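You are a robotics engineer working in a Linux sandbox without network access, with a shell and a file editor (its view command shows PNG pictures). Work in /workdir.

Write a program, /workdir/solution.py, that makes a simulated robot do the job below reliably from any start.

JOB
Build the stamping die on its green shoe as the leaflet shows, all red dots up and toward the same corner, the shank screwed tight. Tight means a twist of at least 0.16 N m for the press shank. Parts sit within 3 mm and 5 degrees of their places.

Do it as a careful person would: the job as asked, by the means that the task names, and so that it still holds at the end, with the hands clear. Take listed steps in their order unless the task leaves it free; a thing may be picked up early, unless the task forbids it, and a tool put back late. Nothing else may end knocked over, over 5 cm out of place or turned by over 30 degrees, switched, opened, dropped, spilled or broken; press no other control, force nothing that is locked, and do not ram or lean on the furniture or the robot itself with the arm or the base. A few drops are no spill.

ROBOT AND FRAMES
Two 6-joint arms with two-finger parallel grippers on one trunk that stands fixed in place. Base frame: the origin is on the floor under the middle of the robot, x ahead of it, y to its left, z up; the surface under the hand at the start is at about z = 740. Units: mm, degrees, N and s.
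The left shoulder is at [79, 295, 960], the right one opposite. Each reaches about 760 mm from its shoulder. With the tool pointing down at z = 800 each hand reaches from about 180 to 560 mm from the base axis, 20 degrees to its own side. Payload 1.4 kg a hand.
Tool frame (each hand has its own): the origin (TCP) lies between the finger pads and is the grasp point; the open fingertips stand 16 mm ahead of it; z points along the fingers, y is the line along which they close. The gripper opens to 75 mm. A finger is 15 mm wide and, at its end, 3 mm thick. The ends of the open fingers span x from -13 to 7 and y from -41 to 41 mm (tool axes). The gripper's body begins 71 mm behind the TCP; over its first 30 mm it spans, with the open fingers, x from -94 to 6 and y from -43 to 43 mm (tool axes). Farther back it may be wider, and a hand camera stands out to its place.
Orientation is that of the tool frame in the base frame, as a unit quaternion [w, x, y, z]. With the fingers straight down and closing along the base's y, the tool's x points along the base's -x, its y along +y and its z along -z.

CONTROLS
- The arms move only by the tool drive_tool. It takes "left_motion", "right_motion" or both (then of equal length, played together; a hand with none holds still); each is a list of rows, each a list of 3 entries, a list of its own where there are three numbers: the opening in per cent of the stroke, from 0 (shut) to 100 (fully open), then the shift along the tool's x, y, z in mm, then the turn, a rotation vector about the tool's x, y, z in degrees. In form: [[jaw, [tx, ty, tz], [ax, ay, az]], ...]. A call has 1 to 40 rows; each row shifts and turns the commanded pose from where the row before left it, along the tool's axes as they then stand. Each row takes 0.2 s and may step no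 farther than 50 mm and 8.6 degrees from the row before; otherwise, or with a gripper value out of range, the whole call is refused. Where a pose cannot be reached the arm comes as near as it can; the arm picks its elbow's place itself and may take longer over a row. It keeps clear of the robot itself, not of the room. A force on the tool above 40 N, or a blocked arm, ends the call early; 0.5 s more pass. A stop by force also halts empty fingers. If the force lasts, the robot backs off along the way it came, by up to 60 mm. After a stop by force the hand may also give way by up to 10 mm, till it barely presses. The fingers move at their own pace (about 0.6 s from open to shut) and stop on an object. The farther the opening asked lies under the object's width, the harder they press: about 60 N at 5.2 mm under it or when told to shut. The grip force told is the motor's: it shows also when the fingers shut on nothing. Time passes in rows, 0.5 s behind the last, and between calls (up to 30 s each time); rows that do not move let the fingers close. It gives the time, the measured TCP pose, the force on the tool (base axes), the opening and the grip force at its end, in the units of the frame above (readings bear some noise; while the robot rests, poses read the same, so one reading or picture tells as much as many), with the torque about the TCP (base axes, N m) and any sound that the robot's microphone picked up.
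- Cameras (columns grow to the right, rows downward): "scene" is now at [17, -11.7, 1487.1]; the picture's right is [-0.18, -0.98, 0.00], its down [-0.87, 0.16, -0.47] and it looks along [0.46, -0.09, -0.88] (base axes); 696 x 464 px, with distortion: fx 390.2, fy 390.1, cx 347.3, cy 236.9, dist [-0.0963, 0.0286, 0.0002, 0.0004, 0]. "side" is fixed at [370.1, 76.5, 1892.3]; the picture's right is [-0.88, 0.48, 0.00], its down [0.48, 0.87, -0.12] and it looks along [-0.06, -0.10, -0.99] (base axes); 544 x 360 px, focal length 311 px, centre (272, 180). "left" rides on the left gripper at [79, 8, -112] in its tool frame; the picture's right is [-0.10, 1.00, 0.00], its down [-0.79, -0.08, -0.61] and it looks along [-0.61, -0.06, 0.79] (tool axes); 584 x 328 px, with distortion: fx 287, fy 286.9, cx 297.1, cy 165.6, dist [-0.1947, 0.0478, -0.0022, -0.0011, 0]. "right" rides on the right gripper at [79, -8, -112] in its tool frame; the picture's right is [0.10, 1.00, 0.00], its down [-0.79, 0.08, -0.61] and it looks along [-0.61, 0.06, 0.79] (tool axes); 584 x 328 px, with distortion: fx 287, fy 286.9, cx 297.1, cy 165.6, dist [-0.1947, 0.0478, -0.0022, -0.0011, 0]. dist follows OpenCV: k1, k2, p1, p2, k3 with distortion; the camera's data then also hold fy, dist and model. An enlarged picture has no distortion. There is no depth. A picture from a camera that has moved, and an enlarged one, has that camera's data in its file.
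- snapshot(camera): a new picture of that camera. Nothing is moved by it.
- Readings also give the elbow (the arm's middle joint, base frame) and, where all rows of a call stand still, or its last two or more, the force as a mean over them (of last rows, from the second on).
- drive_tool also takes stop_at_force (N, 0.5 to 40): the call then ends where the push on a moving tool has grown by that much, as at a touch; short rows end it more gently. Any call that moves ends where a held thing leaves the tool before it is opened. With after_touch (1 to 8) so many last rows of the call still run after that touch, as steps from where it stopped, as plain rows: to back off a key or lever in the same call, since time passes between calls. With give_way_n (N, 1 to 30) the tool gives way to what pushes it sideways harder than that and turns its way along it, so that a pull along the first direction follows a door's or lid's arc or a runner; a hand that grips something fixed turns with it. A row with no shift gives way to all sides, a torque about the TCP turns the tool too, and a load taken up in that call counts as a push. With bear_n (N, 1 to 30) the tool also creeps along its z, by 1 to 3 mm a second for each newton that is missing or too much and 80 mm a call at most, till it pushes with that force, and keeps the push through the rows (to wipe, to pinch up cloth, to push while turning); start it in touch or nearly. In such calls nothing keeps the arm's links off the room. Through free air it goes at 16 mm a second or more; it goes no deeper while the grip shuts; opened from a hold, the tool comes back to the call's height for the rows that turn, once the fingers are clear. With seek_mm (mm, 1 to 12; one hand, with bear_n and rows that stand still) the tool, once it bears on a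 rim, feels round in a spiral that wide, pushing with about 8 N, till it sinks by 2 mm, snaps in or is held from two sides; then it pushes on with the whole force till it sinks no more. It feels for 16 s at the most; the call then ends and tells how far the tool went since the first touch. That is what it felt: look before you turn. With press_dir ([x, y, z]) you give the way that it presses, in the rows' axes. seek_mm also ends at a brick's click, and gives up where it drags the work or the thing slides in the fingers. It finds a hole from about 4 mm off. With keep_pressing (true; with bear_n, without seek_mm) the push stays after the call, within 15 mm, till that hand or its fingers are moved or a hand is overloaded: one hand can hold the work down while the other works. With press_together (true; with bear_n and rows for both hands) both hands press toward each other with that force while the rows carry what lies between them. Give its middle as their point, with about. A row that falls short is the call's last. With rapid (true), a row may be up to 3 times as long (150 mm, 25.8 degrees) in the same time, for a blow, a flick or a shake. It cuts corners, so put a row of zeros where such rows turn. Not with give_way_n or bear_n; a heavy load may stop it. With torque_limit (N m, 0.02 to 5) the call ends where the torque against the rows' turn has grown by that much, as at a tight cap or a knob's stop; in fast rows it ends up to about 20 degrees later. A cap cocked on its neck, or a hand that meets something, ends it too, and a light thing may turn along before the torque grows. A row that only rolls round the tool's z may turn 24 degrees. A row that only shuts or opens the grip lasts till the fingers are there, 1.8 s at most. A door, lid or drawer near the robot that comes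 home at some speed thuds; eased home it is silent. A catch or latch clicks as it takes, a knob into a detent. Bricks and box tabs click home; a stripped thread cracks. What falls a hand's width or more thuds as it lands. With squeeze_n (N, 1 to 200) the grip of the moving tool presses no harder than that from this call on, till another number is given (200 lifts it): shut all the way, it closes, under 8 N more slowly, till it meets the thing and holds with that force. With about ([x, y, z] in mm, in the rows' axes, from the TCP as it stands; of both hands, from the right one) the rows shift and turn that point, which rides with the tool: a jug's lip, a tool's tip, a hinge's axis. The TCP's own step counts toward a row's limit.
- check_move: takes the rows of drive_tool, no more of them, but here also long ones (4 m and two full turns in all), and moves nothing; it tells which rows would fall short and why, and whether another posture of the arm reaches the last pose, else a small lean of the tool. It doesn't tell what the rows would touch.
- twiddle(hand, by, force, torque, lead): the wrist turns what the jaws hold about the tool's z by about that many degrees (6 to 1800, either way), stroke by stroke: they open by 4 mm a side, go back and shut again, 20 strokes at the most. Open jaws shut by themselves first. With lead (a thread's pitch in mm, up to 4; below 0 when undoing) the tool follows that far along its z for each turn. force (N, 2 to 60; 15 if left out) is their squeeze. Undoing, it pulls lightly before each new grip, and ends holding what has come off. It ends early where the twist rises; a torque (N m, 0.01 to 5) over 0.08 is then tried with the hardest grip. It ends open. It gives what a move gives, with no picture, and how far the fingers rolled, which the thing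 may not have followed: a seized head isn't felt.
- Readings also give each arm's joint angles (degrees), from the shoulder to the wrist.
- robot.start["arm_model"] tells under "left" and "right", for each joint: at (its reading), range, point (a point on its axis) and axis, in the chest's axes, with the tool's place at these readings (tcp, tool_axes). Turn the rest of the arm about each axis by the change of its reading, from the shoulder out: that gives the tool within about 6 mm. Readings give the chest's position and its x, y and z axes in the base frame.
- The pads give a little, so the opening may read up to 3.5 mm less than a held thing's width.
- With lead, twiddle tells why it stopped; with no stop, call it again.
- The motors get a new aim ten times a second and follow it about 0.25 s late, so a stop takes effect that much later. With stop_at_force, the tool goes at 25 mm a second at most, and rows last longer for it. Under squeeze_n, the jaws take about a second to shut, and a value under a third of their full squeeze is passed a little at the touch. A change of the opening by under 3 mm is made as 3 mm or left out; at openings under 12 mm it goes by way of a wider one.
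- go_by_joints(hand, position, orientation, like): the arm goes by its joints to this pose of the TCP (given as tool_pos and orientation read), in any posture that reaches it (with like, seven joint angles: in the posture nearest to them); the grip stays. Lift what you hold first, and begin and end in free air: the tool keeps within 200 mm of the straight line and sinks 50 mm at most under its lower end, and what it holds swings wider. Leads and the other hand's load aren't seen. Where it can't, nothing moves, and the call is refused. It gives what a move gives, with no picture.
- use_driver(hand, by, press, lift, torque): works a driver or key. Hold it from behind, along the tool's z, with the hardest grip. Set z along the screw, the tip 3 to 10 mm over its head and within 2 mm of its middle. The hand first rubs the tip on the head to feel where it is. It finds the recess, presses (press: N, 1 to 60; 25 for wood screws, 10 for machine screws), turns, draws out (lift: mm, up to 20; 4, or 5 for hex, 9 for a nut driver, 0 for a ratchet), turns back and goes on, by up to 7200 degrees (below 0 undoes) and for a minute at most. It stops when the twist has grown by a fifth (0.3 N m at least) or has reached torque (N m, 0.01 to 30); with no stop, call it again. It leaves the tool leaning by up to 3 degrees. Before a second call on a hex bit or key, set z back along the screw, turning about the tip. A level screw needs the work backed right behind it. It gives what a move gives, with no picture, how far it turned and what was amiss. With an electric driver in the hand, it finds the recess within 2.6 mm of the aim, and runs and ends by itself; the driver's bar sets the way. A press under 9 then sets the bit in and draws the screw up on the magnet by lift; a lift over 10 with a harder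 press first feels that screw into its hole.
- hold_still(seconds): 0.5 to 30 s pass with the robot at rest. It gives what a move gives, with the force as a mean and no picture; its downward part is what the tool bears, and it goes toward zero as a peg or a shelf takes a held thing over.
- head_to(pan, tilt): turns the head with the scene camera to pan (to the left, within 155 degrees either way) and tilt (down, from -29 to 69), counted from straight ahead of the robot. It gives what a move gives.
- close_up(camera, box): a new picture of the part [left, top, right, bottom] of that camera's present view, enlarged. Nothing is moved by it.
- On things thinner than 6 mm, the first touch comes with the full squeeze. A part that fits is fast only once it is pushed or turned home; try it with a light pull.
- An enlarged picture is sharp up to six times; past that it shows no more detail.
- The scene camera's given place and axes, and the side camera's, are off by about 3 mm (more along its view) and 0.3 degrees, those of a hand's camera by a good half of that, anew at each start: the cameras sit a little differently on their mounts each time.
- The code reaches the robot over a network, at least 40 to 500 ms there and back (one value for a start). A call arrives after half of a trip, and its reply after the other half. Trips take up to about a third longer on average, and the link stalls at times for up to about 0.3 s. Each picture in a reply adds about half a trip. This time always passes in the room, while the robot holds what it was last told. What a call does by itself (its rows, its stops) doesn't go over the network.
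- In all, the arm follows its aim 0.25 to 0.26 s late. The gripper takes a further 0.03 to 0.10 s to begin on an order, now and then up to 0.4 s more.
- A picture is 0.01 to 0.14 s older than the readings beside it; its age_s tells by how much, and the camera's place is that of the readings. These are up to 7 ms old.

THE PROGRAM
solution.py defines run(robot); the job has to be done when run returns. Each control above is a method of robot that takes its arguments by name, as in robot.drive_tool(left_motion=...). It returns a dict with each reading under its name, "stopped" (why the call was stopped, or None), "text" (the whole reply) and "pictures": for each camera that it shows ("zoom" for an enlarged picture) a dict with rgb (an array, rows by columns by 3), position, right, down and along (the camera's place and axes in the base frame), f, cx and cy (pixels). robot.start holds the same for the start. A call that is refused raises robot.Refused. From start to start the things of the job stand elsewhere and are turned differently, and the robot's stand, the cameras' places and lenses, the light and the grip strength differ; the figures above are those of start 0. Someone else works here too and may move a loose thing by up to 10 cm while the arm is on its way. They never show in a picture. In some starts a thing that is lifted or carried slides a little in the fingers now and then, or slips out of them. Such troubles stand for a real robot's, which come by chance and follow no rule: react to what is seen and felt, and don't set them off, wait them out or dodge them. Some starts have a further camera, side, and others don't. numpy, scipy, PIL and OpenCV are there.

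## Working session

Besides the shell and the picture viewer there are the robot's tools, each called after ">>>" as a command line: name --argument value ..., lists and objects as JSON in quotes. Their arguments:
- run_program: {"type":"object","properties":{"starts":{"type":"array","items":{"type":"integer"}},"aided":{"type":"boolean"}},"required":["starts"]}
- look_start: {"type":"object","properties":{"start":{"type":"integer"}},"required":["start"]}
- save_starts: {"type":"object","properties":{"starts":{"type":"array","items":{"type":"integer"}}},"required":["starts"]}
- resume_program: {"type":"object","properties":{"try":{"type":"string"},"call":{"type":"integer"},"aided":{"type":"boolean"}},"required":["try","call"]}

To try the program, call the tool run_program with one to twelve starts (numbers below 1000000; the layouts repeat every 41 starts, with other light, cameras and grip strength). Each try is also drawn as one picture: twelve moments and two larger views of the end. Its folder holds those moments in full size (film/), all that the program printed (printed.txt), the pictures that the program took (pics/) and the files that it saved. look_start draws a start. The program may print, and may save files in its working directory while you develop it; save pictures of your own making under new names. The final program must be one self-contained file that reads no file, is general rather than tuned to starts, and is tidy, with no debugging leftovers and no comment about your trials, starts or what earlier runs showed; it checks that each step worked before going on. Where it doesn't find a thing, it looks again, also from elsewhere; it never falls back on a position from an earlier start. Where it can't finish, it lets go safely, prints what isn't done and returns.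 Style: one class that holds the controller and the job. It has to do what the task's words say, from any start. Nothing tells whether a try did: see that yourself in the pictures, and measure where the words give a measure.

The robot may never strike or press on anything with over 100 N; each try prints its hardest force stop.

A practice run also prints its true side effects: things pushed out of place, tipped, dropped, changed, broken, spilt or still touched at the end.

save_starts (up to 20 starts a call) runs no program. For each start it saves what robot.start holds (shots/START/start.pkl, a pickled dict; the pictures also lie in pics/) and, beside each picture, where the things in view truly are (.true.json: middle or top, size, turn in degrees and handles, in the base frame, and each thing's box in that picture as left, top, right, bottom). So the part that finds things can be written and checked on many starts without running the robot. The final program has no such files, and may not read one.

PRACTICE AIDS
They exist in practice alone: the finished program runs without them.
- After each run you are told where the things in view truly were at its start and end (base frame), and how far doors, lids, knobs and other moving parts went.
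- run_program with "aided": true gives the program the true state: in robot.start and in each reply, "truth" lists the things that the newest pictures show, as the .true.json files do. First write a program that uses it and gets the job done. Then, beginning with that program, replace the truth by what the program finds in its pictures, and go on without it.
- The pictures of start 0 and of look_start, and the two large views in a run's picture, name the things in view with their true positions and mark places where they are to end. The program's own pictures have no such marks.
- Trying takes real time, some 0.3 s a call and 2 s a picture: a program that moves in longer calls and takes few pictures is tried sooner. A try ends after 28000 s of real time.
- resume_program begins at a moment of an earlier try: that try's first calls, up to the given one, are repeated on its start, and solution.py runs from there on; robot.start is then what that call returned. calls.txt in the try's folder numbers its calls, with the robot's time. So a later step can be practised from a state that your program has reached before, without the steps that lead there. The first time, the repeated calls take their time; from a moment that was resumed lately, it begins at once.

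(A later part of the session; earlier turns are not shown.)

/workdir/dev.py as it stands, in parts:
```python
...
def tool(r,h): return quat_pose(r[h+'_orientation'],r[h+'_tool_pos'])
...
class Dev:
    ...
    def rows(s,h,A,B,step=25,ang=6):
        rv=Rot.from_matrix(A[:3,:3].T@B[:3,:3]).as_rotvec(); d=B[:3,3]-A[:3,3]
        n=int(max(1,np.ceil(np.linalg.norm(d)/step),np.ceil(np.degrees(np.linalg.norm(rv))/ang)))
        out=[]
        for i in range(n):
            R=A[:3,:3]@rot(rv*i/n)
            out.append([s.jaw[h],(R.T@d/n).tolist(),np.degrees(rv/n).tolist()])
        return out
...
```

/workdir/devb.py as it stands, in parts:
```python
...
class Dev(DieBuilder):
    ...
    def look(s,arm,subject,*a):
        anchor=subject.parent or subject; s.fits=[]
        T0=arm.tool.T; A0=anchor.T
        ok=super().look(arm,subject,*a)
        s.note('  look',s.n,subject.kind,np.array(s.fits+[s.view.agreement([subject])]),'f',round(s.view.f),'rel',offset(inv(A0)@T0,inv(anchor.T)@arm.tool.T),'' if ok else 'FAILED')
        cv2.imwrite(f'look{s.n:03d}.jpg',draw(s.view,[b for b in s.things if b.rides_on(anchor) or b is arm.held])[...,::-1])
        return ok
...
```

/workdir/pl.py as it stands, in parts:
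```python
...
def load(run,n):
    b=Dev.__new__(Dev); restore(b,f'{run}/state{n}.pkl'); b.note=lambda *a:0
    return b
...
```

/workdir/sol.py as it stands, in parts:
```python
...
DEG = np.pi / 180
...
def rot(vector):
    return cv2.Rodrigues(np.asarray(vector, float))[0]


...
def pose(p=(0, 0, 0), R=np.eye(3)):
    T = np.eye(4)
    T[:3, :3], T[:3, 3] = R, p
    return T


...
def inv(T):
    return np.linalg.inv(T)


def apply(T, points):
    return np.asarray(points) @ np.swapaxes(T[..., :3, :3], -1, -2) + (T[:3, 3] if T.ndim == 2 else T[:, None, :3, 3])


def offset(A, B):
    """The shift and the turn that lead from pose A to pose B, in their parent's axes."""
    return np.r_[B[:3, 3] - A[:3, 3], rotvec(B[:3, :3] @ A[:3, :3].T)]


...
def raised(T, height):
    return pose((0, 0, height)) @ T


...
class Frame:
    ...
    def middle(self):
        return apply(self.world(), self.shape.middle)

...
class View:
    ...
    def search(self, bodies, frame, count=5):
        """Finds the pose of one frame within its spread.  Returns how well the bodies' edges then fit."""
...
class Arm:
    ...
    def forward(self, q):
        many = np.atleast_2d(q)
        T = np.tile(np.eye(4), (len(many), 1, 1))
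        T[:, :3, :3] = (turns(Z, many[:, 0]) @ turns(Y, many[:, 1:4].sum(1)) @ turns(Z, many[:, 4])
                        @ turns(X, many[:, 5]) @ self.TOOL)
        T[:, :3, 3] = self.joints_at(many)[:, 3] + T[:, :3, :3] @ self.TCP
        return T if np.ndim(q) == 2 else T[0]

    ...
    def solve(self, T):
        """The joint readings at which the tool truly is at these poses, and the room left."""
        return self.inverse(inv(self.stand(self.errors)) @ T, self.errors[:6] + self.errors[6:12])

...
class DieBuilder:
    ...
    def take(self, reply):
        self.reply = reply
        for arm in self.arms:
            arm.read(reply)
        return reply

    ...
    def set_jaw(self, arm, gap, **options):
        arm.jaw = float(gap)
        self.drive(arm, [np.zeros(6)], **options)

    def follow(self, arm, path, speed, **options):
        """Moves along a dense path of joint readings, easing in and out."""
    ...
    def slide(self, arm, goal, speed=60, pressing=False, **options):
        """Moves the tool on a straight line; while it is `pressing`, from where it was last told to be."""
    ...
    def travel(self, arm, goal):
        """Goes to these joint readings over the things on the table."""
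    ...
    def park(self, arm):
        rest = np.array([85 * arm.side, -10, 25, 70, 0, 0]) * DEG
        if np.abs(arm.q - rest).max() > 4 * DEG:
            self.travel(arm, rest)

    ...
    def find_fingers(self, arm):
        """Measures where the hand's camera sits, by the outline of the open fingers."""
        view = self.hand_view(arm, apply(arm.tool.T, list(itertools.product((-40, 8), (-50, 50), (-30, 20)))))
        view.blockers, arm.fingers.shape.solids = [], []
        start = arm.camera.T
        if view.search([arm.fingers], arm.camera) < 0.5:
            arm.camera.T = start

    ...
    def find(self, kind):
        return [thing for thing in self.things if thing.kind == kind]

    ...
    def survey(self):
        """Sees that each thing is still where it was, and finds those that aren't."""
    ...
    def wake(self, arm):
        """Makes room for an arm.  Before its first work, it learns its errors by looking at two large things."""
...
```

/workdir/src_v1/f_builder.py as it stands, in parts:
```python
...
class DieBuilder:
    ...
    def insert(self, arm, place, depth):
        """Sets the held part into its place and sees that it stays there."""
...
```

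```bash
cd /workdir && ls shots | head -50; python - <<'EE'
import json,glob,collections,numpy as np
D=collections.defaultdict(list)
for s in range(20):
    seen={}
    for f in glob.glob(f'shots/{s}/pics/*.true.json'):
        j=json.load(open(f))
        for t in (j if isinstance(j,list) else j.get('things',j)):
            seen[(t['name'],tuple(np.round(t['centre'])))]=t
    for (n,c),t in seen.items(): D[n].append((s,int(c[0]),int(c[1]),int(t['yaw'])))
for n,v in D.items(): print(n,len(v),' '.join(f'{x},{y},{a}' for s,x,y,a in v))
EE
```

```text
0
1
10
11
12
13
14
15
16
17
18
19
2
3
4
5
6
7
8
9
die shoe 20 306,-85,54 535,-143,57 283,-262,-3 434,-140,100 450,-304,-95 426,-267,96 429,-268,171 353,-205,-87 428,-135,-42 417,-205,-6 387,-126,-75 467,-161,-176 404,-183,-123 451,-103,-122 264,-346,-12 466,-327,-99 537,-174,-87 474,-255,-16 397,-183,16 432,-211,28
die insert 20 354,97,30 394,-161,-121 455,19,57 365,-388,96 326,-367,129 308,-137,-25 265,-420,-165 246,-172,166 239,-4,60 262,-112,7 259,-221,-174 481,-26,-100 378,-21,-32 206,-158,-64 334,-187,-162 415,-186,145 374,-107,-175 306,-59,35 491,164,136 416,-361,-6
guide pillar 40 560,-239,-103 550,-288,-103 510,-347,-82 517,-397,-82 405,-393,-88 407,-443,-88 443,-451,-92 441,-501,-92 501,-507,-90 501,-557,-90 544,-499,-92 542,-549,-92 425,-482,-92 424,-532,-92 495,-390,-92 494,-440,-92 460,-371,-89 461,-421,-89 472,-358,-92 470,-408,-92 506,-324,-90 506,-374,-90 555,-460,-85 560,-509,-85 538,-304,-88 540,-354,-88 469,-249,-96 464,-299,-96 430,-414,-93 428,-464,-93 539,-477,-85 544,-526,-85 495,-331,-89 496,-381,-89 505,-433,-93 502,-483,-93 459,-438,-82 466,-488,-82 581,-438,-92 579,-487,-92
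strip guide 40 252,52,18 446,-66,59 470,69,121 311,-261,-179 456,-170,-47 488,-255,-153 494,-292,128 254,-204,-46 550,-178,-155 443,-90,-177 268,-484,136 235,-292,66 282,-186,176 194,-46,70 450,-130,-64 218,-76,-177 259,-165,-88 267,-255,-89 440,-88,105 367,-2,-170 502,-111,49 387,12,160 605,-98,128 467,-363,-39 544,-214,24 468,-18,-23 324,-203,62 347,46,-92 461,-176,-15 214,-15,-168 252,-215,101 515,-178,-2 495,0,-132 297,-76,-118 257,-289,173 408,-126,-158 262,-328,142 397,-339,77 282,169,-62 589,166,-53
die spring 40 450,-140,105 389,-240,155 642,-388,25 756,-361,132 419,-252,98 272,-590,138 386,-312,-150 627,-519,-80 569,-261,105 399,-456,79 359,-507,-180 357,-658,115 257,-244,101 560,-559,-74 340,-643,-123 380,-329,-9 342,-260,-86 393,-420,154 315,-310,-24 318,-468,-69 432,-286,64 263,-343,-23 553,-289,-102 420,-289,-64 665,-389,72 311,-470,102 290,-109,-108 180,-254,-78 549,-496,-13 288,-572,43 350,-283,44 240,-568,123 389,-299,21 596,-345,104 321,-506,-157 324,-144,-4 548,-286,-155 304,-464,2 566,-233,-67 375,-635,134
stripper plate 20 265,204,96 385,16,-92 226,124,-86 269,-49,104 337,37,5 308,50,34 266,57,-92 247,102,101 288,133,139 259,181,104 293,174,-62 387,159,-125 373,232,52 229,289,-125 297,-75,0 334,104,97 340,56,-103 299,114,-107 308,26,-102 393,-27,-100
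punch plate 20 475,334,6 494,261,120 348,217,-79 360,58,-91 320,-190,74 439,-40,94 405,158,-131 361,111,-89 410,150,-90 443,148,113 417,131,77 502,117,-89 530,166,-92 222,68,69 225,161,-110 292,-86,-55 386,233,55 415,33,70 450,-9,-93 452,201,88
round punch 20 539,-337,-103 524,-446,-82 410,-493,-88 440,-551,-92 501,-607,-90 541,-599,-92 423,-582,-92 492,-490,-92 462,-471,-89 469,-458,-92 506,-424,-90 564,-559,-85 541,-404,-88 460,-349,-96 425,-514,-93 548,-576,-85 497,-431,-89 500,-533,-93 473,-537,-82 577,-537,-92
square punch 20 291,-362,-162 338,-319,8 541,-627,-87 310,-327,-100 707,-575,-5 353,-425,158 217,-527,153 502,-239,-53 547,-455,1 539,-346,-155 517,-196,84 474,-465,-75 428,-343,-144 642,-316,42 624,-547,-161 436,-701,27 453,-334,-172 326,-316,105 591,-392,4 618,-205,-173
top plate 20 463,106,-76 573,52,69 305,-92,29 461,105,112 577,-31,-127 552,72,-108 481,-82,65 472,17,-105 539,184,-70 631,144,-175 542,75,90 610,56,70 581,-81,115 446,143,-88 597,137,-49 457,7,-95 533,182,-101 543,-68,-80 553,-76,80 577,10,85
press shank 20 426,-509,-123 611,-327,-119 577,-455,38 374,-670,53 565,-389,-115 465,-405,-30 424,-397,40 317,-352,-84 579,-225,129 231,-259,150 350,-310,91 667,-538,-83 607,-547,-31 533,-497,-74 199,-497,130 356,-369,150 679,-327,15 629,-475,-158 336,-383,47 478,-475,47
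shank rest 19 380,-390,-90 430,-440,-90 330,-540,-90 430,-590,-90 380,-590,-90 330,-590,-90 330,-540,-90 380,-490,-90 380,-440,-90 380,-440,-90 480,-540,-90 430,-490,-90 330,-390,-90 330,-490,-90 380,-590,-90 430,-440,-90 380,-540,-90 380,-540,-90 430,-540,-90
tool block 19 544,-313,-103 520,-421,-82 409,-468,-88 441,-526,-92 501,-582,-90 423,-557,-92 493,-465,-92 461,-446,-89 470,-433,-92 506,-399,-90 562,-534,-85 540,-379,-88 462,-324,-96 427,-489,-93 546,-551,-85 497,-406,-89 501,-508,-93 470,-512,-82 578,-512,-92
leaflet 1 671,-254,-89
```

```bash
cd /workdir && cat runs/014_start7/printed.txt | head -30; grep check_move runs/014_start7/calls.txt | head -3 | cut -c1-400; cat runs/009_start7/printed.txt | head; ls runs/014_start7 | head; ls runs/009_start7 | head -20; cat runs/009_start7/log.txt 2>/dev/null | head -30 | cut -c1-300
```

```text
0 0 [237.98 114.37 762.73] right hand would fall short: row 1, 2 (row 1: joint 6 at its end (1 is at the shoulder); short by 347.0 mm and 151.0 degrees; anot
0 20 [238.17 113.99 782.82] right hand would fall short: row 1, 2 (row 1: joint 6 at its end (1 is at the shoulder); short by 343.0 mm and 151.0 degrees; anot
0 40 [238.36 113.6  802.91] right hand would fall short: row 1, 2 (row 1: joint 6 at its end (1 is at the shoulder); short by 339.0 mm and 151.0 degrees; anot
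0 60 [238.54 113.19 822.98] right hand would fall short: row 1, 2 (row 1: joint 6 at its end (1 is at the shoulder); short by 337.0 mm and 151.0 degrees; anot
0 80 [238.71 112.77 843.05] right hand would fall short: row 1, 2 (row 1: joint 6 at its end (1 is at the shoulder); short by 335.0 mm and 151.0 degrees; anot
0 100 [238.88 112.34 863.1 ] right hand would fall short: row 1, 2 (row 1: joint 6 at its end (1 is at the shoulder); short by 334.0 mm and 151.0 degrees; anot
0 140 [239.2  111.43 903.16] right hand would fall short: row 1, 2 (row 1: joint 6 at its end (1 is at the shoulder); short by 336.0 mm and 151.0 degrees; anot
-10 0 [227.66 114.55 762.83] right hand would fall short: row 1, 2 (row 1: joint 6 at its end (1 is at the shoulder); short by 349.0 mm and 151.0 degrees; anot
-10 20 [227.87 114.17 782.93] right hand would fall short: row 1, 2 (row 1: joint 6 at its end (1 is at the shoulder); short by 344.0 mm and 151.0 degrees; anot
-10 40 [228.07 113.77 803.01] right hand would fall short: row 1, 2 (row 1: joint 6 at its end (1 is at the shoulder); short by 341.0 mm and 151.0 degrees; anot
-10 60 [228.26 113.36 823.09] right hand would fall short: row 1, 2 (row 1: joint 6 at its end (1 is at the shoulder); short by 339.0 mm and 151.0 degrees; anot
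-10 80 [228.44 112.94 843.16] right hand would fall short: row 1, 2 (row 1: joint 6 at its end (1 is at the shoulder); short by 337.0 mm and 151.0 degrees; anot
-10 100 [228.62 112.5  863.21] right hand would fall short: row 1, 2 (row 1: joint 6 at its end (1 is at the shoulder); short by 336.0 mm and 151.0 degrees; anot
-10 140 [228.97 111.59 903.28] right hand would fall short: row 1, 2 (row 1: joint 6 at its end (1 is at the shoulder); short by 337.0 mm and 151.0 degrees; anot
stopped on the way
t: 197.2
left_tool_pos: [77.5, 502.4, 971.4]
left_orientation: [0.031, -0.676, 0.735, 0.032]
left_wrist_force: [-0.2, -0.3, -0.6]
left_wrist_torque: [-0.01, 0.02, 0.0]
left_finger_gap: 75.1
left_gripper_force: 0.0
left_joint angles: [-84.9, -10.2, 0.0, 115.1, 69.9, 90.3, 0.3]
left_elbow: [58.1, 274.1, 1219.9]
right_tool_pos: [238.9, 118.1, 800.3]
right_orientation: [-0.066, 0.766, -0.637, -0.064]
right_wrist_force: [-0.3, -0.4, -0.3]
right_wrist_torque: [0.01, 0.02, -0.01]
right_finger_gap: 75.1
right_gripper_force: 0.1
130 186.5 s check_move
131 186.6 s check_move
132 186.8 s check_move
calls.txt
film
film.png
log.txt
pics
printed.txt
solution.py
calls.txt
film
film.png
log.txt
pics
printed.txt
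solution.py
   2.1    . r 6 miss [-0.10 0.20 -0.90 | -0.00 0.34 -0.11] F [-1.9, -0.4, -0.4] gap 75.10 0.10 
   5.6 zero 
 [[0.  0.1 0.1 0.1]
 [0.  0.  0.  0. ]
 [0.1 0.1 0.1 0.1]]
  15.8 x 
 [[ 1.   1.1  1.2  1.9  2.   3.3  3.3  2.4  1.9  1.9  1.1  0. ]
 [-0.5  0.1  0.1  0.2  0.2  0.5  0.5  0.5  0.7  0.7  0.6  0.5]
 [ 0.4  0.8  0.8  0.6  0.5  0.6  0.6  0.1  0.7  0.7  1.   0.6]]
  26.0 y 
 [[-0.8 -0.9 -0.9 -0.7 -0.7 -0.3 -0.2 -0.9 -1.  -1.  -0.8 -0.2]
 [ 0.6  0.6  0.6  1.5  1.5  2.4  2.4  1.8  1.7  1.4  0.6  0.1]
 [ 1.   1.   1.1  1.2  1.2  1.7  1.7  0.6  0.5  0.3  0.5  0.4]]
  36.3 z 
 [[ 0.2 -0.3  0.7  0.4  0.   1.3  1.4  0.  -0.3 -0.5  0.   0.2]
 [ 0.3  0.3  0.8  0.6  0.1  0.6  0.6  0.6  0.5  0.6  0.9  0.1]
 [ 1.1  0.8  1.9  1.6  1.9  2.9  3.   2.6  2.3  2.2  1.8  1.4]]
  47.9 x settle 
 [[-0.3  1.1  1.1  2.1  2.1  2.1  2.1  0.6]
 [ 0.6  0.8  0.8  1.1  1.1  1.1  0.7  0.6]
 [ 1.1  0.4  0.4  0.9  0.9  0.9  1.  -0.2]]
  62.7 x updown 
 [[-0.2  0.6  1.5  1.9  1.8  0.5  0.2  0.2]
 [-0.4  0.   0.2 -0.2  0.3 -0.1  0.3  0.7]
 [ 0.2  1.   1.5  1.8  1.2  0.8  1.3  1.2]]
  77.5 y updown 
 [[-0.1  0.7  0.5  0.2 -0.5 -0.5 -0.9 -1.2]
 [ 0.7  1.1  1.5  2.4  1.9  1.4  1.   0.8]
 [ 1.1  1.8  1.1  1.4  1.3  1.8  0.9  1. ]]
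  95.4 x dither 
```

```bash
cd /workdir && cat > solution.py <<'EE'
import sys,re
sys.path.insert(0,'/workdir')
from devb import *
def run(robot):
    b=Dev(robot); a=b.right; b.park(b.left)
    D=rot(Y*np.pi)
    b.follow(a,np.linspace(a.q,a.solve(pose((380,-250,900),D))[0],30),200)
    def chk(poses,jaw=100):
        T=a.forward(a.aim); rows=[]
        for P in poses:
            s=offset(np.eye(4),inv(T)@P); rows.append([jaw,list(s[:3]),list(s[3:]/DEG)]); T=P
        return robot.check_move(right_motion=rows)
    for yaw,z in ((0,750),(0,800),(80,750),(-80,750)):
        R=rot(Z*yaw*DEG)@D
        r=chk([pose((380,-250,z),R),pose((150,-250,z),R)]); print(yaw,z,r['text'],list(r))
        r=chk([pose((380,-250,z),R)]+[pose((x,-250,z),R) for x in range(300,150,-5)]); print(yaw,z,r['text'])
EE
```

```text
(no output)
```

>>> run_program --starts '[7]'

```text
start 7: the program ran to its end; ended at 8 s after 10 calls; force stops 0; side effects: none; picture: runs/027_start7/film.png
truly, at the start (base frame, mm): die shoe middle [353.0, -205.0, 756.0], turned -87.0 degrees; die insert middle [246.0, -172.0, 750.0], turned 166.0 degrees; guide pillar middle [495.0, -390.0, 802.0], turned -92.0 degrees; strip guide middle [450.0, -130.0, 747.0], turned -64.0 degrees; die spring middle [340.0, -643.0, 756.0], turned -123.0 degrees; guide pillar middle [494.0, -440.0, 802.0], turned -92.0 degrees; strip guide middle [218.0, -76.0, 747.0], turned -177.0 degrees; die spring middle [380.0, -329.0, 756.0], turned -9.0 degrees; stripper plate middle [247.0, 102.0, 744.0], turned 101.0 degrees; punch plate middle [361.0, 111.0, 746.0], turned -89.0 degrees; round punch middle [492.0, -490.0, 775.0], turned -92.0 degrees; square punch middle [502.0, -239.0, 769.0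], turned -53.0 degrees; top plate middle [472.0, 17.0, 749.0], turned -105.0 degrees; press shank middle [317.0, -352.0, 753.0], turned -84.0 degrees; tool block middle [493.0, -465.0, 755.0], turned -92.0 degrees; shank rest middle [330.0, -540.0, 745.0], turned -90.0 degrees
truly, at the end (base frame, mm): die shoe middle [353.0, -205.0, 756.0], turned -87.0 degrees; die insert middle [246.0, -172.0, 750.0], turned 166.0 degrees; guide pillar middle [495.0, -390.0, 802.0], turned -92.0 degrees; strip guide middle [450.0, -130.0, 747.0], turned -64.0 degrees; die spring middle [340.0, -643.0, 756.0], turned -123.0 degrees; guide pillar middle [494.0, -440.0, 802.0], turned -92.0 degrees; strip guide middle [218.0, -76.0, 747.0], turned -177.0 degrees; die spring middle [380.0, -329.0, 756.0], turned -9.0 degrees; stripper plate middle [247.0, 102.0, 744.0], turned 101.0 degrees; punch plate middle [361.0, 111.0, 746.0], turned -89.0 degrees; round punch middle [492.0, -490.0, 775.0], turned -92.0 degrees; square punch middle [502.0, -239.0, 769.0], turned -53.0 degrees; top plate middle [472.0, 17.0, 749.0], turned -105.0 degrees; press shank middle [317.0, -352.0, 753.0], turned -84.0 degrees; tool block middle [493.0, -465.0, 755.0], turned -92.0 degrees; shank rest middle [330.0, -540.0, 745.0], turned -90.0 degrees
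0 750 right hand would fall short: row 2 (row 2: the arm would meet the robot's body; short by 103.0 mm and 0.0 degrees; no clear posture reaches the last pose from here; it does with the tool turned by [0.0, 30.0, 0.0] degrees about the base axes) ['stopped', 'text', 'right hand would fall short', 'pictures']
0 750 right hand would fall short: row 12, 13, 14, 15, 16, 17, 18, 19, 20, 21, 22, 23, 24, 25, 26, 27, 28, 29, 30, 31 (row 12: the arm would meet the robot's body; short by 5.0 mm and 0.0 degrees; no clear posture reaches the last pose from here; it does with the tool turned by [0.0, 30.0, 0.0] degrees about the base axes)
0 800 right hand would fall short: row 2 (row 2: the arm would meet the robot's body; short by 52.0 mm and 0.0 degrees; no clear posture reaches the last pose from here) ['stopped', 'text', 'right hand would fall short', 'pictures']
0 800 right hand would fall short: row 22, 23, 24, 25, 26, 27, 28, 29, 30, 31 (row 22: the arm would meet the robot's body; short by 6.0 mm and 0.0 degrees; no clear posture reaches the last pose from here)
80 750 right hand would fall short: row 2 (row 2: the arm would meet the robot's body; short by 79.0 mm and 0.0 degrees; no clear posture reaches the last pose from here) ['stopped', 'text', 'right hand would fall short', 'pictures']
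80 750 right hand would fall short: row 18, 19, 20, 21, 22, 23, 24, 25, 26, 27, 28, 29, 30, 31 (row 18: the arm would meet the robot's body; short by 7.0 mm and 0.0 degrees; no clear posture reaches the last pose from here)
-80 750 right hand would fall short: row 2 (row 2: the arm would meet the robot's body; short by 79.0 mm and 0.0 degrees; no clear posture reaches the last pose from here) ['stopped', 'text', 'right hand would fall short', 'pictures']
-80 750 right hand would fall short: row 18, 19, 20, 21, 22, 23, 24, 25, 26, 27, 28, 29, 30, 31 (row 18: the arm would meet the robot's body; short by 6.0 mm and 0.0 degrees; no clear posture reaches the last pose from here)
```

```bash
cd /workdir && cat > solution.py <<'EE'
import sys,re
sys.path.insert(0,'/workdir')
from devb import *
def run(robot):
    b=Dev(robot); a=b.right; b.park(b.left)
    D=rot(Y*np.pi)
    b.follow(a,np.linspace(a.q,a.solve(pose((380,-250,900),D))[0],30),200)
    T0=a.forward(a.q)
    def chk(poses,jaw=100):
        T=T0; rows=[]
        for P in poses:
            s=offset(np.eye(4),inv(T)@P); rows.append([jaw,list(s[:3]),list(s[3:]/DEG)]); T=P
        t=robot.check_move(right_motion=rows)['text']
        m=re.search(r'\(row (\d+): (.*?); short by ([\d.]+)',t)
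        return (int(m.group(1)),m.group(2),float(m.group(3))) if m else None
    out=[]
    def probe(R,z,y=-250,jaw=100):
        P=lambda x:pose((x,y,z),R)
        r=chk([P(360),P(60)],jaw)
        if r is None: return 60,'free'
        if r[0]==1: return np.nan,r[1]
        x=60+r[2]+8
        r=chk([P(360)]+[P(x-k) for k in range(30)],jaw)
        if r is None: return x-30,'?'
        return x-(r[0]-2)+0.5,r[1]
    zs=[745,755,765,775,785,800,820,850,880,910]
    for yaw,pitch,roll,jaw in [(0,p,0,100) for p in (-45,-30,-15,0,10,20,30,45)]+[(y,0,0,100) for y in (-90,-60,-30,30,60,90)]+[(90,0,0,50),(90,0,0,0),(90,0,10,100),(90,0,20,100),(90,0,30,100),(90,30,0,100),(90,-30,0,100),(45,20,0,100),(45,-20,0,100)]:
        R=rot(Y*roll*DEG)@rot(Z*yaw*DEG)@rot(Y*pitch*DEG)@D
        row=[probe(R,z,jaw=jaw) for z in zs]
        out+=[(R,z,-250,jaw,*r) for z,r in zip(zs,row)]
        print(yaw,pitch,roll,jaw,' '.join(f"{x:.0f}{'' if 'body' in why else '('+why[:7]+')'}" for x,why in row))
    R=D
    ys=[-500,-470,-440,-400,-300,-150,0,100]
    row=[probe(R,750,y) for y in ys]; print(ys,' '.join(f"{x:.0f}{'' if 'body' in why else '('+why[:7]+')'}" for x,why in row))
    out+=[(R,750,y,100,*r) for y,r in zip(ys,row)]
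    pickle.dump((out,a),open('probe.pkl','wb'))
EE
```

```text
(no output)
```

>>> run_program --starts '[7]'

```text
start 7: the program ran to its end; ended at 79 s after 464 calls; force stops 0; side effects: none; picture: runs/028_start7/film.png
truly, at the start (base frame, mm): die shoe middle [353.0, -205.0, 756.0], turned -87.0 degrees; die insert middle [246.0, -172.0, 750.0], turned 166.0 degrees; guide pillar middle [495.0, -390.0, 802.0], turned -92.0 degrees; strip guide middle [450.0, -130.0, 747.0], turned -64.0 degrees; die spring middle [340.0, -643.0, 756.0], turned -123.0 degrees; guide pillar middle [494.0, -440.0, 802.0], turned -92.0 degrees; strip guide middle [218.0, -76.0, 747.0], turned -177.0 degrees; die spring middle [380.0, -329.0, 756.0], turned -9.0 degrees; stripper plate middle [247.0, 102.0, 744.0], turned 101.0 degrees; punch plate middle [361.0, 111.0, 746.0], turned -89.0 degrees; round punch middle [492.0, -490.0, 775.0], turned -92.0 degrees; square punch middle [502.0, -239.0, 769.0], turned -53.0 degrees; top plate middle [472.0, 17.0, 749.0], turned -105.0 degrees; press shank middle [317.0, -352.0, 753.0], turned -84.0 degrees; tool block middle [493.0, -465.0, 755.0], turned -92.0 degrees; shank rest middle [330.0, -540.0, 745.0], turned -90.0 degrees
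truly, at the end (base frame, mm): die shoe middle [353.0, -205.0, 756.0], turned -87.0 degrees; die insert middle [246.0, -172.0, 750.0], turned 166.0 degrees; guide pillar middle [495.0, -390.0, 802.0], turned -92.0 degrees; strip guide middle [450.0, -130.0, 747.0], turned -64.0 degrees; die spring middle [340.0, -643.0, 756.0], turned -123.0 degrees; guide pillar middle [494.0, -440.0, 802.0], turned -92.0 degrees; strip guide middle [218.0, -76.0, 747.0], turned -177.0 degrees; die spring middle [380.0, -329.0, 756.0], turned -9.0 degrees; stripper plate middle [247.0, 102.0, 744.0], turned 101.0 degrees; punch plate middle [361.0, 111.0, 746.0], turned -89.0 degrees; round punch middle [492.0, -490.0, 775.0], turned -92.0 degrees; square punch middle [502.0, -239.0, 769.0], turned -53.0 degrees; top plate middle [472.0, 17.0, 749.0], turned -105.0 degrees; press shank middle [317.0, -352.0, 753.0], turned -84.0 degrees; tool block middle [493.0, -465.0, 755.0], turned -92.0 degrees; shank rest middle [330.0, -540.0, 745.0], turned -90.0 degrees
0 -45 0 100 292 314 318 320 318 318 318 258 256 274
0 -30 0 100 310 310 310 310 310 310 250 250 264 266
0 -15 0 100 292 292 290 278 230 224 226 246 242 224
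0 0 0 100 254 200 196 192 186 204 214 214 204 178
0 10 0 100 176 172 166 166 180 190 192 192 180 150
0 20 0 100 150 152 156 160 164 170 172 172 156 134
0 30 0 100 140 146 152 158 164 172 174 174 nan(joint 4) nan(joint 4)
0 45 0 100 nan(joint 4) nan(joint 4) nan(joint 4) nan(joint 4) nan(joint 4) nan(joint 4) nan(joint 4) nan(joint 4) nan(joint 4) nan(joint 4)
-90 0 0 100 222 222 222 222 222 222 214 204 188 186
-60 0 0 100 222 216 216 216 216 216 210 202 178 178
-30 0 0 100 248 196 196 196 196 196 192 188 158 158
30 0 0 100 240 198 198 198 198 198 206 206 202 186
60 0 0 100 218 218 218 218 218 218 210 202 146 136
90 0 0 100 224 224 224 224 224 224 216 204 172 172
90 0 0 50 224 224 224 224 224 224 216 204 172 172
90 0 0 0 224 224 224 224 224 224 216 204 172 172
90 0 10 100 214 214 214 214 214 210 206 202 162 160
90 0 20 100 200 200 200 200 200 202 202 202 148 148
90 0 30 100 192 194 196 198 202 204 204 202 138 nan(joint 4)
90 30 0 100 224 224 224 224 224 224 224 224 142 142
90 -30 0 100 224 224 224 222 222 222 218 204 182 186
45 20 0 100 196 196 196 196 196 196 198 196 152 132
45 -20 0 100 256 256 256 256 248 224 214 198 192 180
[-500, -470, -440, -400, -300, -150, 0, 100] 60(free) 166 166 248 250 250 250 250
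```

```bash
cd /workdir && ls runs/026_start54/film | head -20; python -c "
import cv2,glob
f=sorted(glob.glob('runs/026_start54/film/*'))[-1]; print(f,cv2.imread(f).shape)"
```

```text
00_0s.png
01_45s.png
02_70s.png
03_99s.png
04_119s.png
05_154s.png
06_184s.png
07_230s.png
08_272s.png
09_340s.png
10_402s.png
11_480s.png
runs/026_start54/film/11_480s.png (400, 640, 3)
```

View /workdir/runs/026_start54/film.png

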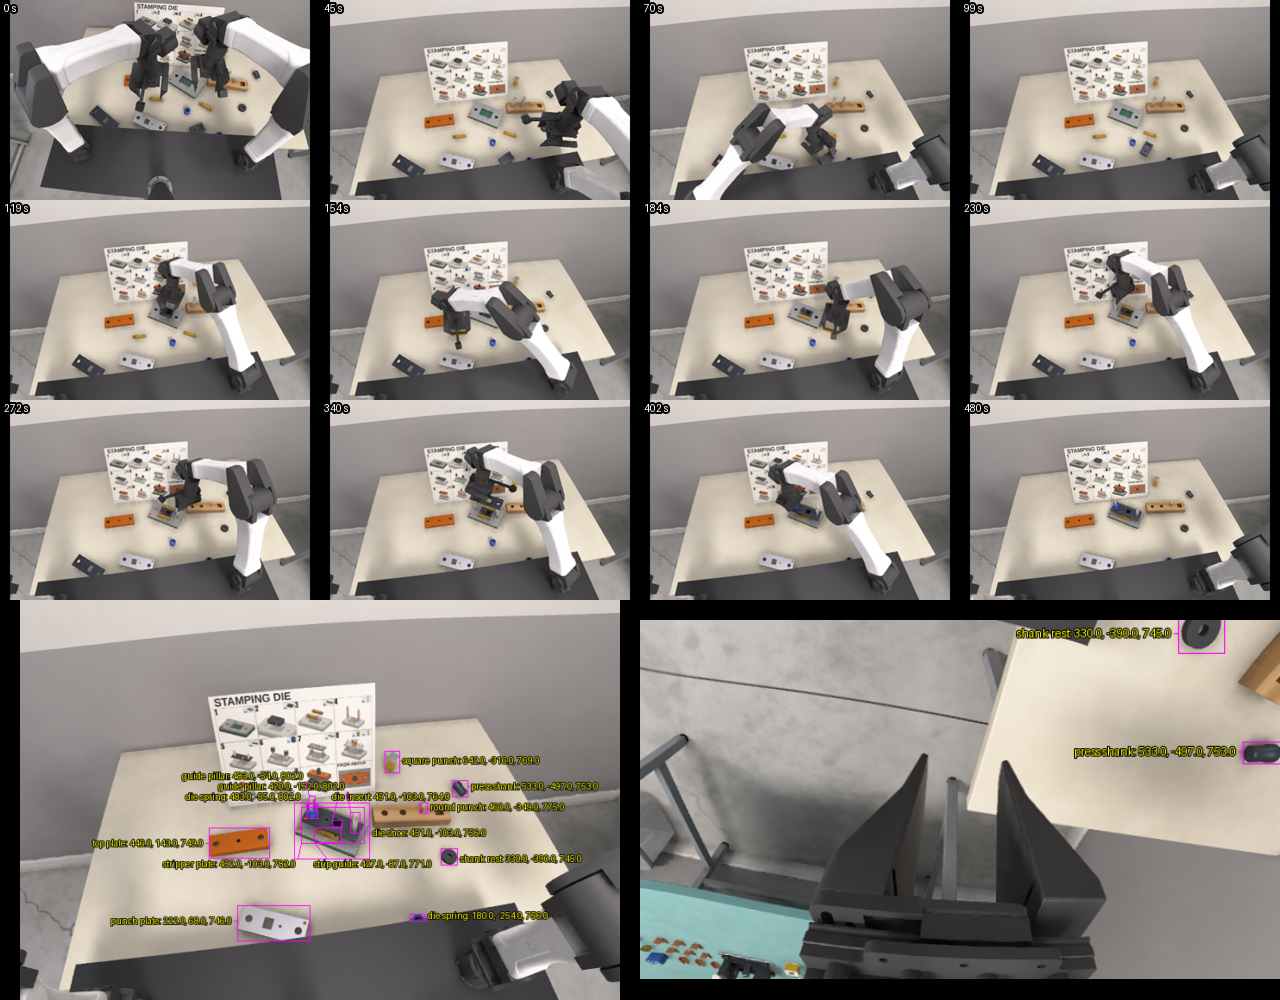

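```bash
cd /workdir && cat > solution.py <<'EE'
import sys,re
sys.path.insert(0,'/workdir')
from devb import *
def run(robot):
    b=Dev(robot); a=b.right; b.park(b.left)
    D=rot(Y*np.pi)
    b.follow(a,np.linspace(a.q,a.solve(pose((330,-100,1020),D))[0],30),200)
    T0=a.forward(a.q)
    def chk(poses,jaw=100):
        T=T0; rows=[]
        for P in poses:
            s=offset(np.eye(4),inv(T)@P); rows.append([jaw,list(s[:3]),list(s[3:]/DEG)]); T=P
        t=robot.check_move(right_motion=rows)['text']
        m=re.search(r'\(row (\d+): (.*?); short by ([\d.]+)',t)
        return (int(m.group(1)),m.group(2),float(m.group(3))) if m else None
    out=[]
    def probe(R,p,d,L,jaw=100):
        p,d=np.array(p,float),np.array(d,float)
        P=lambda s:pose(p+s*d,R)
        r=chk([P(s) for s in np.linspace(0,L,40)],jaw)
        if r is None: return L,'free'
        if r[0]==1: return np.nan,r[1]
        s0=(r[0]-2)*L/39; S=np.linspace(s0,s0+L/39,12)
        r=chk([P(0)]+[P(s) for s in S],jaw)
        if r is None: return np.nan,'?'
        s=S[r[0]-2]-L/39/22
        out.append((P(s),jaw,r[1],d)); return s,r[1]
    f=lambda v,why:f"{v:.1f}{'' if 'body' in why else '('+why[:7]+')'}"
    B=rot(Z*90*DEG)
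    for name,Rs in (('pitch',[(p,B@rot(Y*p*DEG)@D) for p in (30,20,10,0,-10,-20,-30,-40,-45,-50,-55,-60,-70,-80,-90)]),('roll',[(p,B@rot(X*p*DEG)@D) for p in (-80,-70,-60,-50,-40,-30,-20,-10,10,30,50,70)]),('yaw+pitch',[(p,B@rot(Y*p*DEG)@rot(Z*90*DEG)@D) for p in (-20,-40,-60,-70,-80)]),('yaw+pitch2',[(p,B@rot(X*p*DEG)@rot(Z*90*DEG)@D) for p in (-80,-70,-60,-50,-40,40,50,60,70,80)])):
        row=[]
        for p,R in Rs:
            s,why=probe(R,(70,60,1010),-Z,195); row.append(f'{p}:'+f(1010-s,why))
        print(name,*row)
    print('top vs x',*[f'{x}:'+f(1000-(r:=probe(B@D,(x,0,1000),-Z,240))[0],r[1]) for x in (60,100,130,150,170,180,190,200,210,220,230)])
    for yaw,pitch in ((0,0),(0,-15),(0,-30),(0,15),(0,25),(90,0),(60,0)):
        R=rot(Z*yaw*DEG)@rot(Y*pitch*DEG)@D
        print('y=0',yaw,pitch,*[f'{z}:'+f(360-(r:=probe(R,(360,0,z),-X,273))[0],r[1]) for z in (725,745,755,765,785,805,825,845,865,885,905,925)])
    pickle.dump((out,a),open('probe.pkl','wb'))
EE
```

```text
(no output)
```

>>> run_program --starts '[7]'

```text
start 7: the program ran to its end; ended at 42 s after 223 calls; force stops 0; side effects: none; picture: runs/029_start7/film.png
truly, at the start (base frame, mm): die shoe middle [353.0, -205.0, 756.0], turned -87.0 degrees; die insert middle [246.0, -172.0, 750.0], turned 166.0 degrees; guide pillar middle [495.0, -390.0, 802.0], turned -92.0 degrees; strip guide middle [450.0, -130.0, 747.0], turned -64.0 degrees; die spring middle [340.0, -643.0, 756.0], turned -123.0 degrees; guide pillar middle [494.0, -440.0, 802.0], turned -92.0 degrees; strip guide middle [218.0, -76.0, 747.0], turned -177.0 degrees; die spring middle [380.0, -329.0, 756.0], turned -9.0 degrees; stripper plate middle [247.0, 102.0, 744.0], turned 101.0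 degrees; punch plate middle [361.0, 111.0, 746.0], turned -89.0 degrees; round punch middle [492.0, -490.0, 775.0], turned -92.0 degrees; square punch middle [502.0, -239.0, 769.0], turned -53.0 degrees; top plate middle [472.0, 17.0, 749.0], turned -105.0 degrees; press shank middle [317.0, -352.0, 753.0], turned -84.0 degrees; tool block middle [493.0, -465.0, 755.0], turned -92.0 degrees; shank rest middle [330.0, -540.0, 745.0], turned -90.0 degrees
truly, at the end (base frame, mm): die shoe middle [353.0, -205.0, 756.0], turned -87.0 degrees; die insert middle [246.0, -172.0, 750.0], turned 166.0 degrees; guide pillar middle [495.0, -390.0, 802.0], turned -92.0 degrees; strip guide middle [450.0, -130.0, 747.0], turned -64.0 degrees; die spring middle [340.0, -643.0, 756.0], turned -123.0 degrees; guide pillar middle [494.0, -440.0, 802.0], turned -92.0 degrees; strip guide middle [218.0, -76.0, 747.0], turned -177.0 degrees; die spring middle [380.0, -329.0, 756.0], turned -9.0 degrees; stripper plate middle [247.0, 102.0, 744.0], turned 101.0 degrees; punch plate middle [361.0, 111.0, 746.0], turned -89.0 degrees; round punch middle [492.0, -490.0, 775.0], turned -92.0 degrees; square punch middle [502.0, -239.0, 769.0], turned -53.0 degrees; top plate middle [472.0, 17.0, 749.0], turned -105.0 degrees; press shank middle [317.0, -352.0, 753.0], turned -84.0 degrees; leaflet middle [700.0, -156.0, 873.0], turned -86.0 degrees
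pitch 30:nan(joint 4) 20:nan(joint 4) 10:nan(joint 4) 0:nan(joint 4) -10:873.0 -20:873.4 -30:873.4 -40:873.0 -45:872.0 -50:872.0 -55:871.6 -60:880.7 -70:908.4 -80:933.4 -90:957.0
roll -80:nan(joint 4) -70:nan(joint 4) -60:nan(joint 4) -50:nan(joint 4) -40:nan(joint 4) -30:nan(joint 4) -20:nan(joint 4) -10:nan(joint 4) 10:nan(joint 4) 30:nan(joint 4) 50:nan(joint 4) 70:nan(joint 4)
yaw+pitch -20:nan -40:nan -60:nan -70:nan -80:nan
yaw+pitch2 -80:nan(joint 6) -70:nan(joint 6) -60:nan(joint 6) -50:nan(joint 6) -40:nan(joint 6) 40:nan(joint 4) 50:nan(joint 4) 60:nan(joint 4) 70:nan(joint 4) 80:nan(joint 4)
top vs x 60:872.2 100:872.2 130:872.2 150:872.2 170:872.2 180:872.2 190:872.2 200:872.2 210:846.4 220:821.8 230:760.0(free)
y=0 0 0 725:264.9 745:nan(?) 755:169.4 765:169.4 785:169.4 805:171.3 825:171.3 845:171.3 865:168.8 885:87.0(free) 905:87.0(free) 925:87.0(free)
y=0 0 -15 725:293.5 745:292.9 755:292.9 765:292.9 785:187.9 805:183.4 825:nan(?) 845:172.0 865:166.9 885:112.1 905:112.1 925:111.5
y=0 0 -30 725:306.9 745:313.2 755:313.2 765:312.6 785:312.6 805:308.1 825:189.1 845:178.3 865:165.6 885:132.5 905:131.9 925:131.9
y=0 0 15 725:224.1 745:nan(?) 755:159.9 765:161.8 785:167.5 805:173.2 825:173.2 845:173.2 865:173.2 885:nan(joint 4) 905:nan(joint 4) 925:nan(joint 4)
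y=0 0 25 725:196.8 745:147.8 755:152.9 765:nan(joint 4) 785:nan(joint 4) 805:nan(joint 4) 825:nan(joint 4) 845:nan(joint 4) 865:nan(joint 4) 885:nan(joint 4) 905:nan(joint 4) 925:nan(joint 4)
y=0 90 0 725:226.0 745:226.7 755:226.7 765:226.7 785:226.7 805:223.5 825:214.6 845:206.3 865:203.8 885:87.0(free) 905:87.0(free) 925:87.0(free)
y=0 60 0 725:213.3 745:220.3 755:220.3 765:220.3 785:nan(?) 805:218.4 825:211.4 845:204.4 865:200.6 885:87.0(free) 905:87.0(free) 925:87.0(free)
```

```bash
cd /workdir
cat > solution.py <<'EE'
import sys,re
sys.path.insert(0,'/workdir')
from devb import *
def run(robot):
    b=Dev(robot); a=b.right
    for arm in b.arms: b.find_fingers(arm)
    b.take(robot.head_to(pan=-8,tilt=55)); b.survey(); b.wake(a)
    D=rot(Y*np.pi)
    P=sorted(b.find('pillar'),key=lambda p:-p.middle()[1])[0]
    for gap in (75,60):
      for yaw in (90,-90):
        R=rot(Z*yaw*DEG)@D
        for xt,yt in ((-10,0),(-35,0),(-58,0),(-80,0),(-58,18),(-58,-18)):
            top=P.middle()+56*Z
            T=pose(top-R@np.array([xt,yt,-40]),R)
            if a.solve(T)[1]<2: print('skip',yaw,xt); continue
            a.jaw=gap
            try:
                b.travel(a,a.solve(raised(T,60))[0]); b.look(a,P)
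                top=P.middle()+56*Z; T=pose(top-R@np.array([xt,yt,-40]),R)
                b.slide(a,T); b.slide(a,raised(T,-36),20,stop_at_force=6); st=b.reply['stopped']; F=b.reply['right_wrist_force']
                b.look(a,P)
                print(gap,yaw,xt,yt,[apply(inv(a.tool.T),p.middle()+56*Z).round(1) for p in b.find('pillar')],F,bool(st))
                b.slide(a,raised(a.tool.T,100))
            except Setback as e: print(e)
    b.travel(a,a.solve(pose((330,-100,1000),D))[0])
    for gap in (75,56,28,10):
        b.set_jaw(a,gap); T0=a.forward(a.q)
        def chk(poses,jaw=gap/.75):
            T=T0; rows=[]
            for P in poses:
                s=offset(np.eye(4),inv(T)@P); rows.append([jaw,list(s[:3]),list(s[3:]/DEG)]); T=P
            t=robot.check_move(right_motion=rows)['text']
            m=re.search(r'\(row (\d+): (.*?); short by ([\d.]+)',t)
            return (int(m.group(1)),m.group(2),float(m.group(3))) if m else None
        R=rot(Z*90*DEG)@D; row=[]
        for z in (680,700,720,740,770,795,805,825,845):
            r=chk([pose((330,0,z),R)]+[pose((x,0,z),R) for x in 240-2*np.arange(39)]); row.append(r and (z,int(240-2*(r[0]-2)+1-163)))
        print(gap,row)
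EE
```

```text
(no output)
```

>>> run_program --starts '[7]'

```text
start 7: the program ran to its end; ended at 332 s after 208 calls; force stops 0; side effects: none; picture: runs/030_start7/film.png
truly, at the start (base frame, mm): die shoe middle [353.0, -205.0, 756.0], turned -87.0 degrees; die insert middle [246.0, -172.0, 750.0], turned 166.0 degrees; guide pillar middle [495.0, -390.0, 802.0], turned -92.0 degrees; strip guide middle [450.0, -130.0, 747.0], turned -64.0 degrees; die spring middle [340.0, -643.0, 756.0], turned -123.0 degrees; guide pillar middle [494.0, -440.0, 802.0], turned -92.0 degrees; strip guide middle [218.0, -76.0, 747.0], turned -177.0 degrees; die spring middle [380.0, -329.0, 756.0], turned -9.0 degrees; stripper plate middle [247.0, 102.0, 744.0], turned 101.0 degrees; punch plate middle [361.0, 111.0, 746.0], turned -89.0 degrees; round punch middle [492.0, -490.0, 775.0], turned -92.0 degrees; square punch middle [502.0, -239.0, 769.0], turned -53.0 degrees; top plate middle [472.0, 17.0, 749.0], turned -105.0 degrees; press shank middle [317.0, -352.0, 753.0], turned -84.0 degrees; tool block middle [493.0, -465.0, 755.0], turned -92.0 degrees; shank rest middle [330.0, -540.0, 745.0], turned -90.0 degrees
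truly, at the end (base frame, mm): die shoe middle [353.0, -205.0, 756.0], turned -87.0 degrees; die insert middle [246.0, -172.0, 750.0], turned 166.0 degrees; guide pillar middle [495.0, -390.0, 802.0], turned -91.0 degrees; strip guide middle [450.0, -130.0, 747.0], turned -64.0 degrees; die spring middle [340.0, -643.0, 756.0], turned -123.0 degrees; guide pillar middle [494.0, -440.0, 802.0], turned -92.0 degrees; strip guide middle [218.0, -76.0, 747.0], turned -177.0 degrees; die spring middle [380.0, -329.0, 756.0], turned -9.0 degrees; stripper plate middle [247.0, 102.0, 744.0], turned 101.0 degrees; punch plate middle [361.0, 111.0, 746.0], turned -89.0 degrees; round punch middle [492.0, -490.0, 775.0], turned -92.0 degrees; square punch middle [502.0, -239.0, 769.0], turned -53.0 degrees; top plate middle [472.0, 17.0, 749.0], turned -105.0 degrees; press shank middle [317.0, -352.0, 753.0], turned -84.0 degrees; leaflet middle [700.0, -156.0, 873.0], turned -86.0 degrees
 1.8, -63.2])] [-1.5, 0.2, 0.6] True
75 90 -80 0 [array([-81. ,   2. , -63.8]), array([-30.8,   1.5, -63.8])] [-0.2, 0.4, 1.2] True
75 90 -58 18 [array([-56.9,  17.4, -64.1]), array([ -7.2,  18.9, -64.2])] [1.2, -1.2, 0.1] True
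75 90 -58 -18 [array([-59.3, -17.1, -62.6]), array([ -9.5, -16.2, -62.6])] [-0.7, 1.7, 0.2] True
75 -90 -10 0 [array([ -9.7,  -0.4, -62.9]), array([-59.3,   0.1, -63.1])] [-1.4, -0.3, 1.2] True
75 -90 -35 0 [array([-33.5,  -0.5, -63.8]), array([-84.3,  -1.4, -63.9])] [1.2, -1.0, 2.5] True
75 -90 -58 0 [array([-57.7,  -0.5, -63.6]), array([-107.6,   -3.4,  -63.6])] [-1.6, -0.2, 1.0] True
75 -90 -80 0 [array([-79.6,  -2.4, -61.9]), array([-129.1,   -3.5,  -61.6])] [-1.1, 0.4, 1.2] True
75 -90 -58 18 [array([-58.1,  16.7, -62.7]), array([-107.7,   15.6,  -62.9])] [-1.3, 0.5, 0.8] True
75 -90 -58 -18 [array([-59. , -18.9, -69.3]), array([-108.4,  -19.9,  -69.2])] [-0.3, 0.7, 0.0] True
60 90 -10 0 [array([-10.1,   0.6, -63.1]), array([ 40.2,   2.4, -63.1])] [-0.9, 0.3, 0.9] True
60 90 -35 0 [array([-34.1,   1. , -63. ]), array([ 15.6,   2.3, -63. ])] [-2.4, -0.2, 0.9] True
60 90 -58 0 [array([-58.4,   2.4, -63.2]), array([ -8.8,   1.4, -63.1])] [-1.3, 0.7, 0.2] True
60 90 -80 0 [array([-80.4,   2.1, -63.8]), array([-30.1,   1.4, -63.8])] [-0.8, -0.4, 1.8] True
60 90 -58 18 [array([-58.1,  18.6, -64.3]), array([ -8.5,  19.8, -64.4])] [0.7, -0.7, -0.4] True
60 90 -58 -18 [array([-58.8, -16.3, -63.8]), array([ -8.8, -14.7, -63.4])] [-1.6, -0.2, -0.4] True
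60 -90 -10 0 [array([ -9.7,  -0.1, -62.5]), array([-59.4,   0.6, -62.6])] [-2.6, 0.1, 0.1] True
60 -90 -35 0 [array([-34.4,  -0.1, -62.9]), array([-84.7,   0.1, -63. ])] [-1.7, 1.2, 1.6] True
60 -90 -58 0 [array([-58.8,   0.2, -63.6]), array([-108.4,    0. ,  -63.5])] [0.6, -0.2, 0.5] True
60 -90 -80 0 [array([-80. ,  -1.4, -62.6]), array([-129.5,   -2.8,  -62.3])] [-1.6, 0.0, -0.7] True
60 -90 -58 18 [array([-57. ,  16.9, -63.2]), array([-107. ,   15.1,  -63.3])] [-1.3, 0.7, 0.8] True
60 -90 -58 -18 [array([-58.6, -17.6, -69.2]), array([-108.1,  -18.9,  -69. ])] [0.1, -0.6, 2.1] True
75 [(680, 26), (700, 26), (720, 42), (740, 62), (770, 62), (795, 62), (805, 60), (825, 52), (845, 44)]
56 [(680, 26), (700, 26), (720, 42), (740, 52), (770, 52), (795, 52), (805, 50), (825, 42), (845, 34)]
28 [(680, 26), (700, 26), (720, 42), (740, 42), (770, 42), (795, 40), (805, 38), (825, 28), (845, 22)]
10 [(680, 26), (700, 26), (720, 42), (740, 42), (770, 42), (795, 28), (805, 28), (825, 20), (845, 12)]
```

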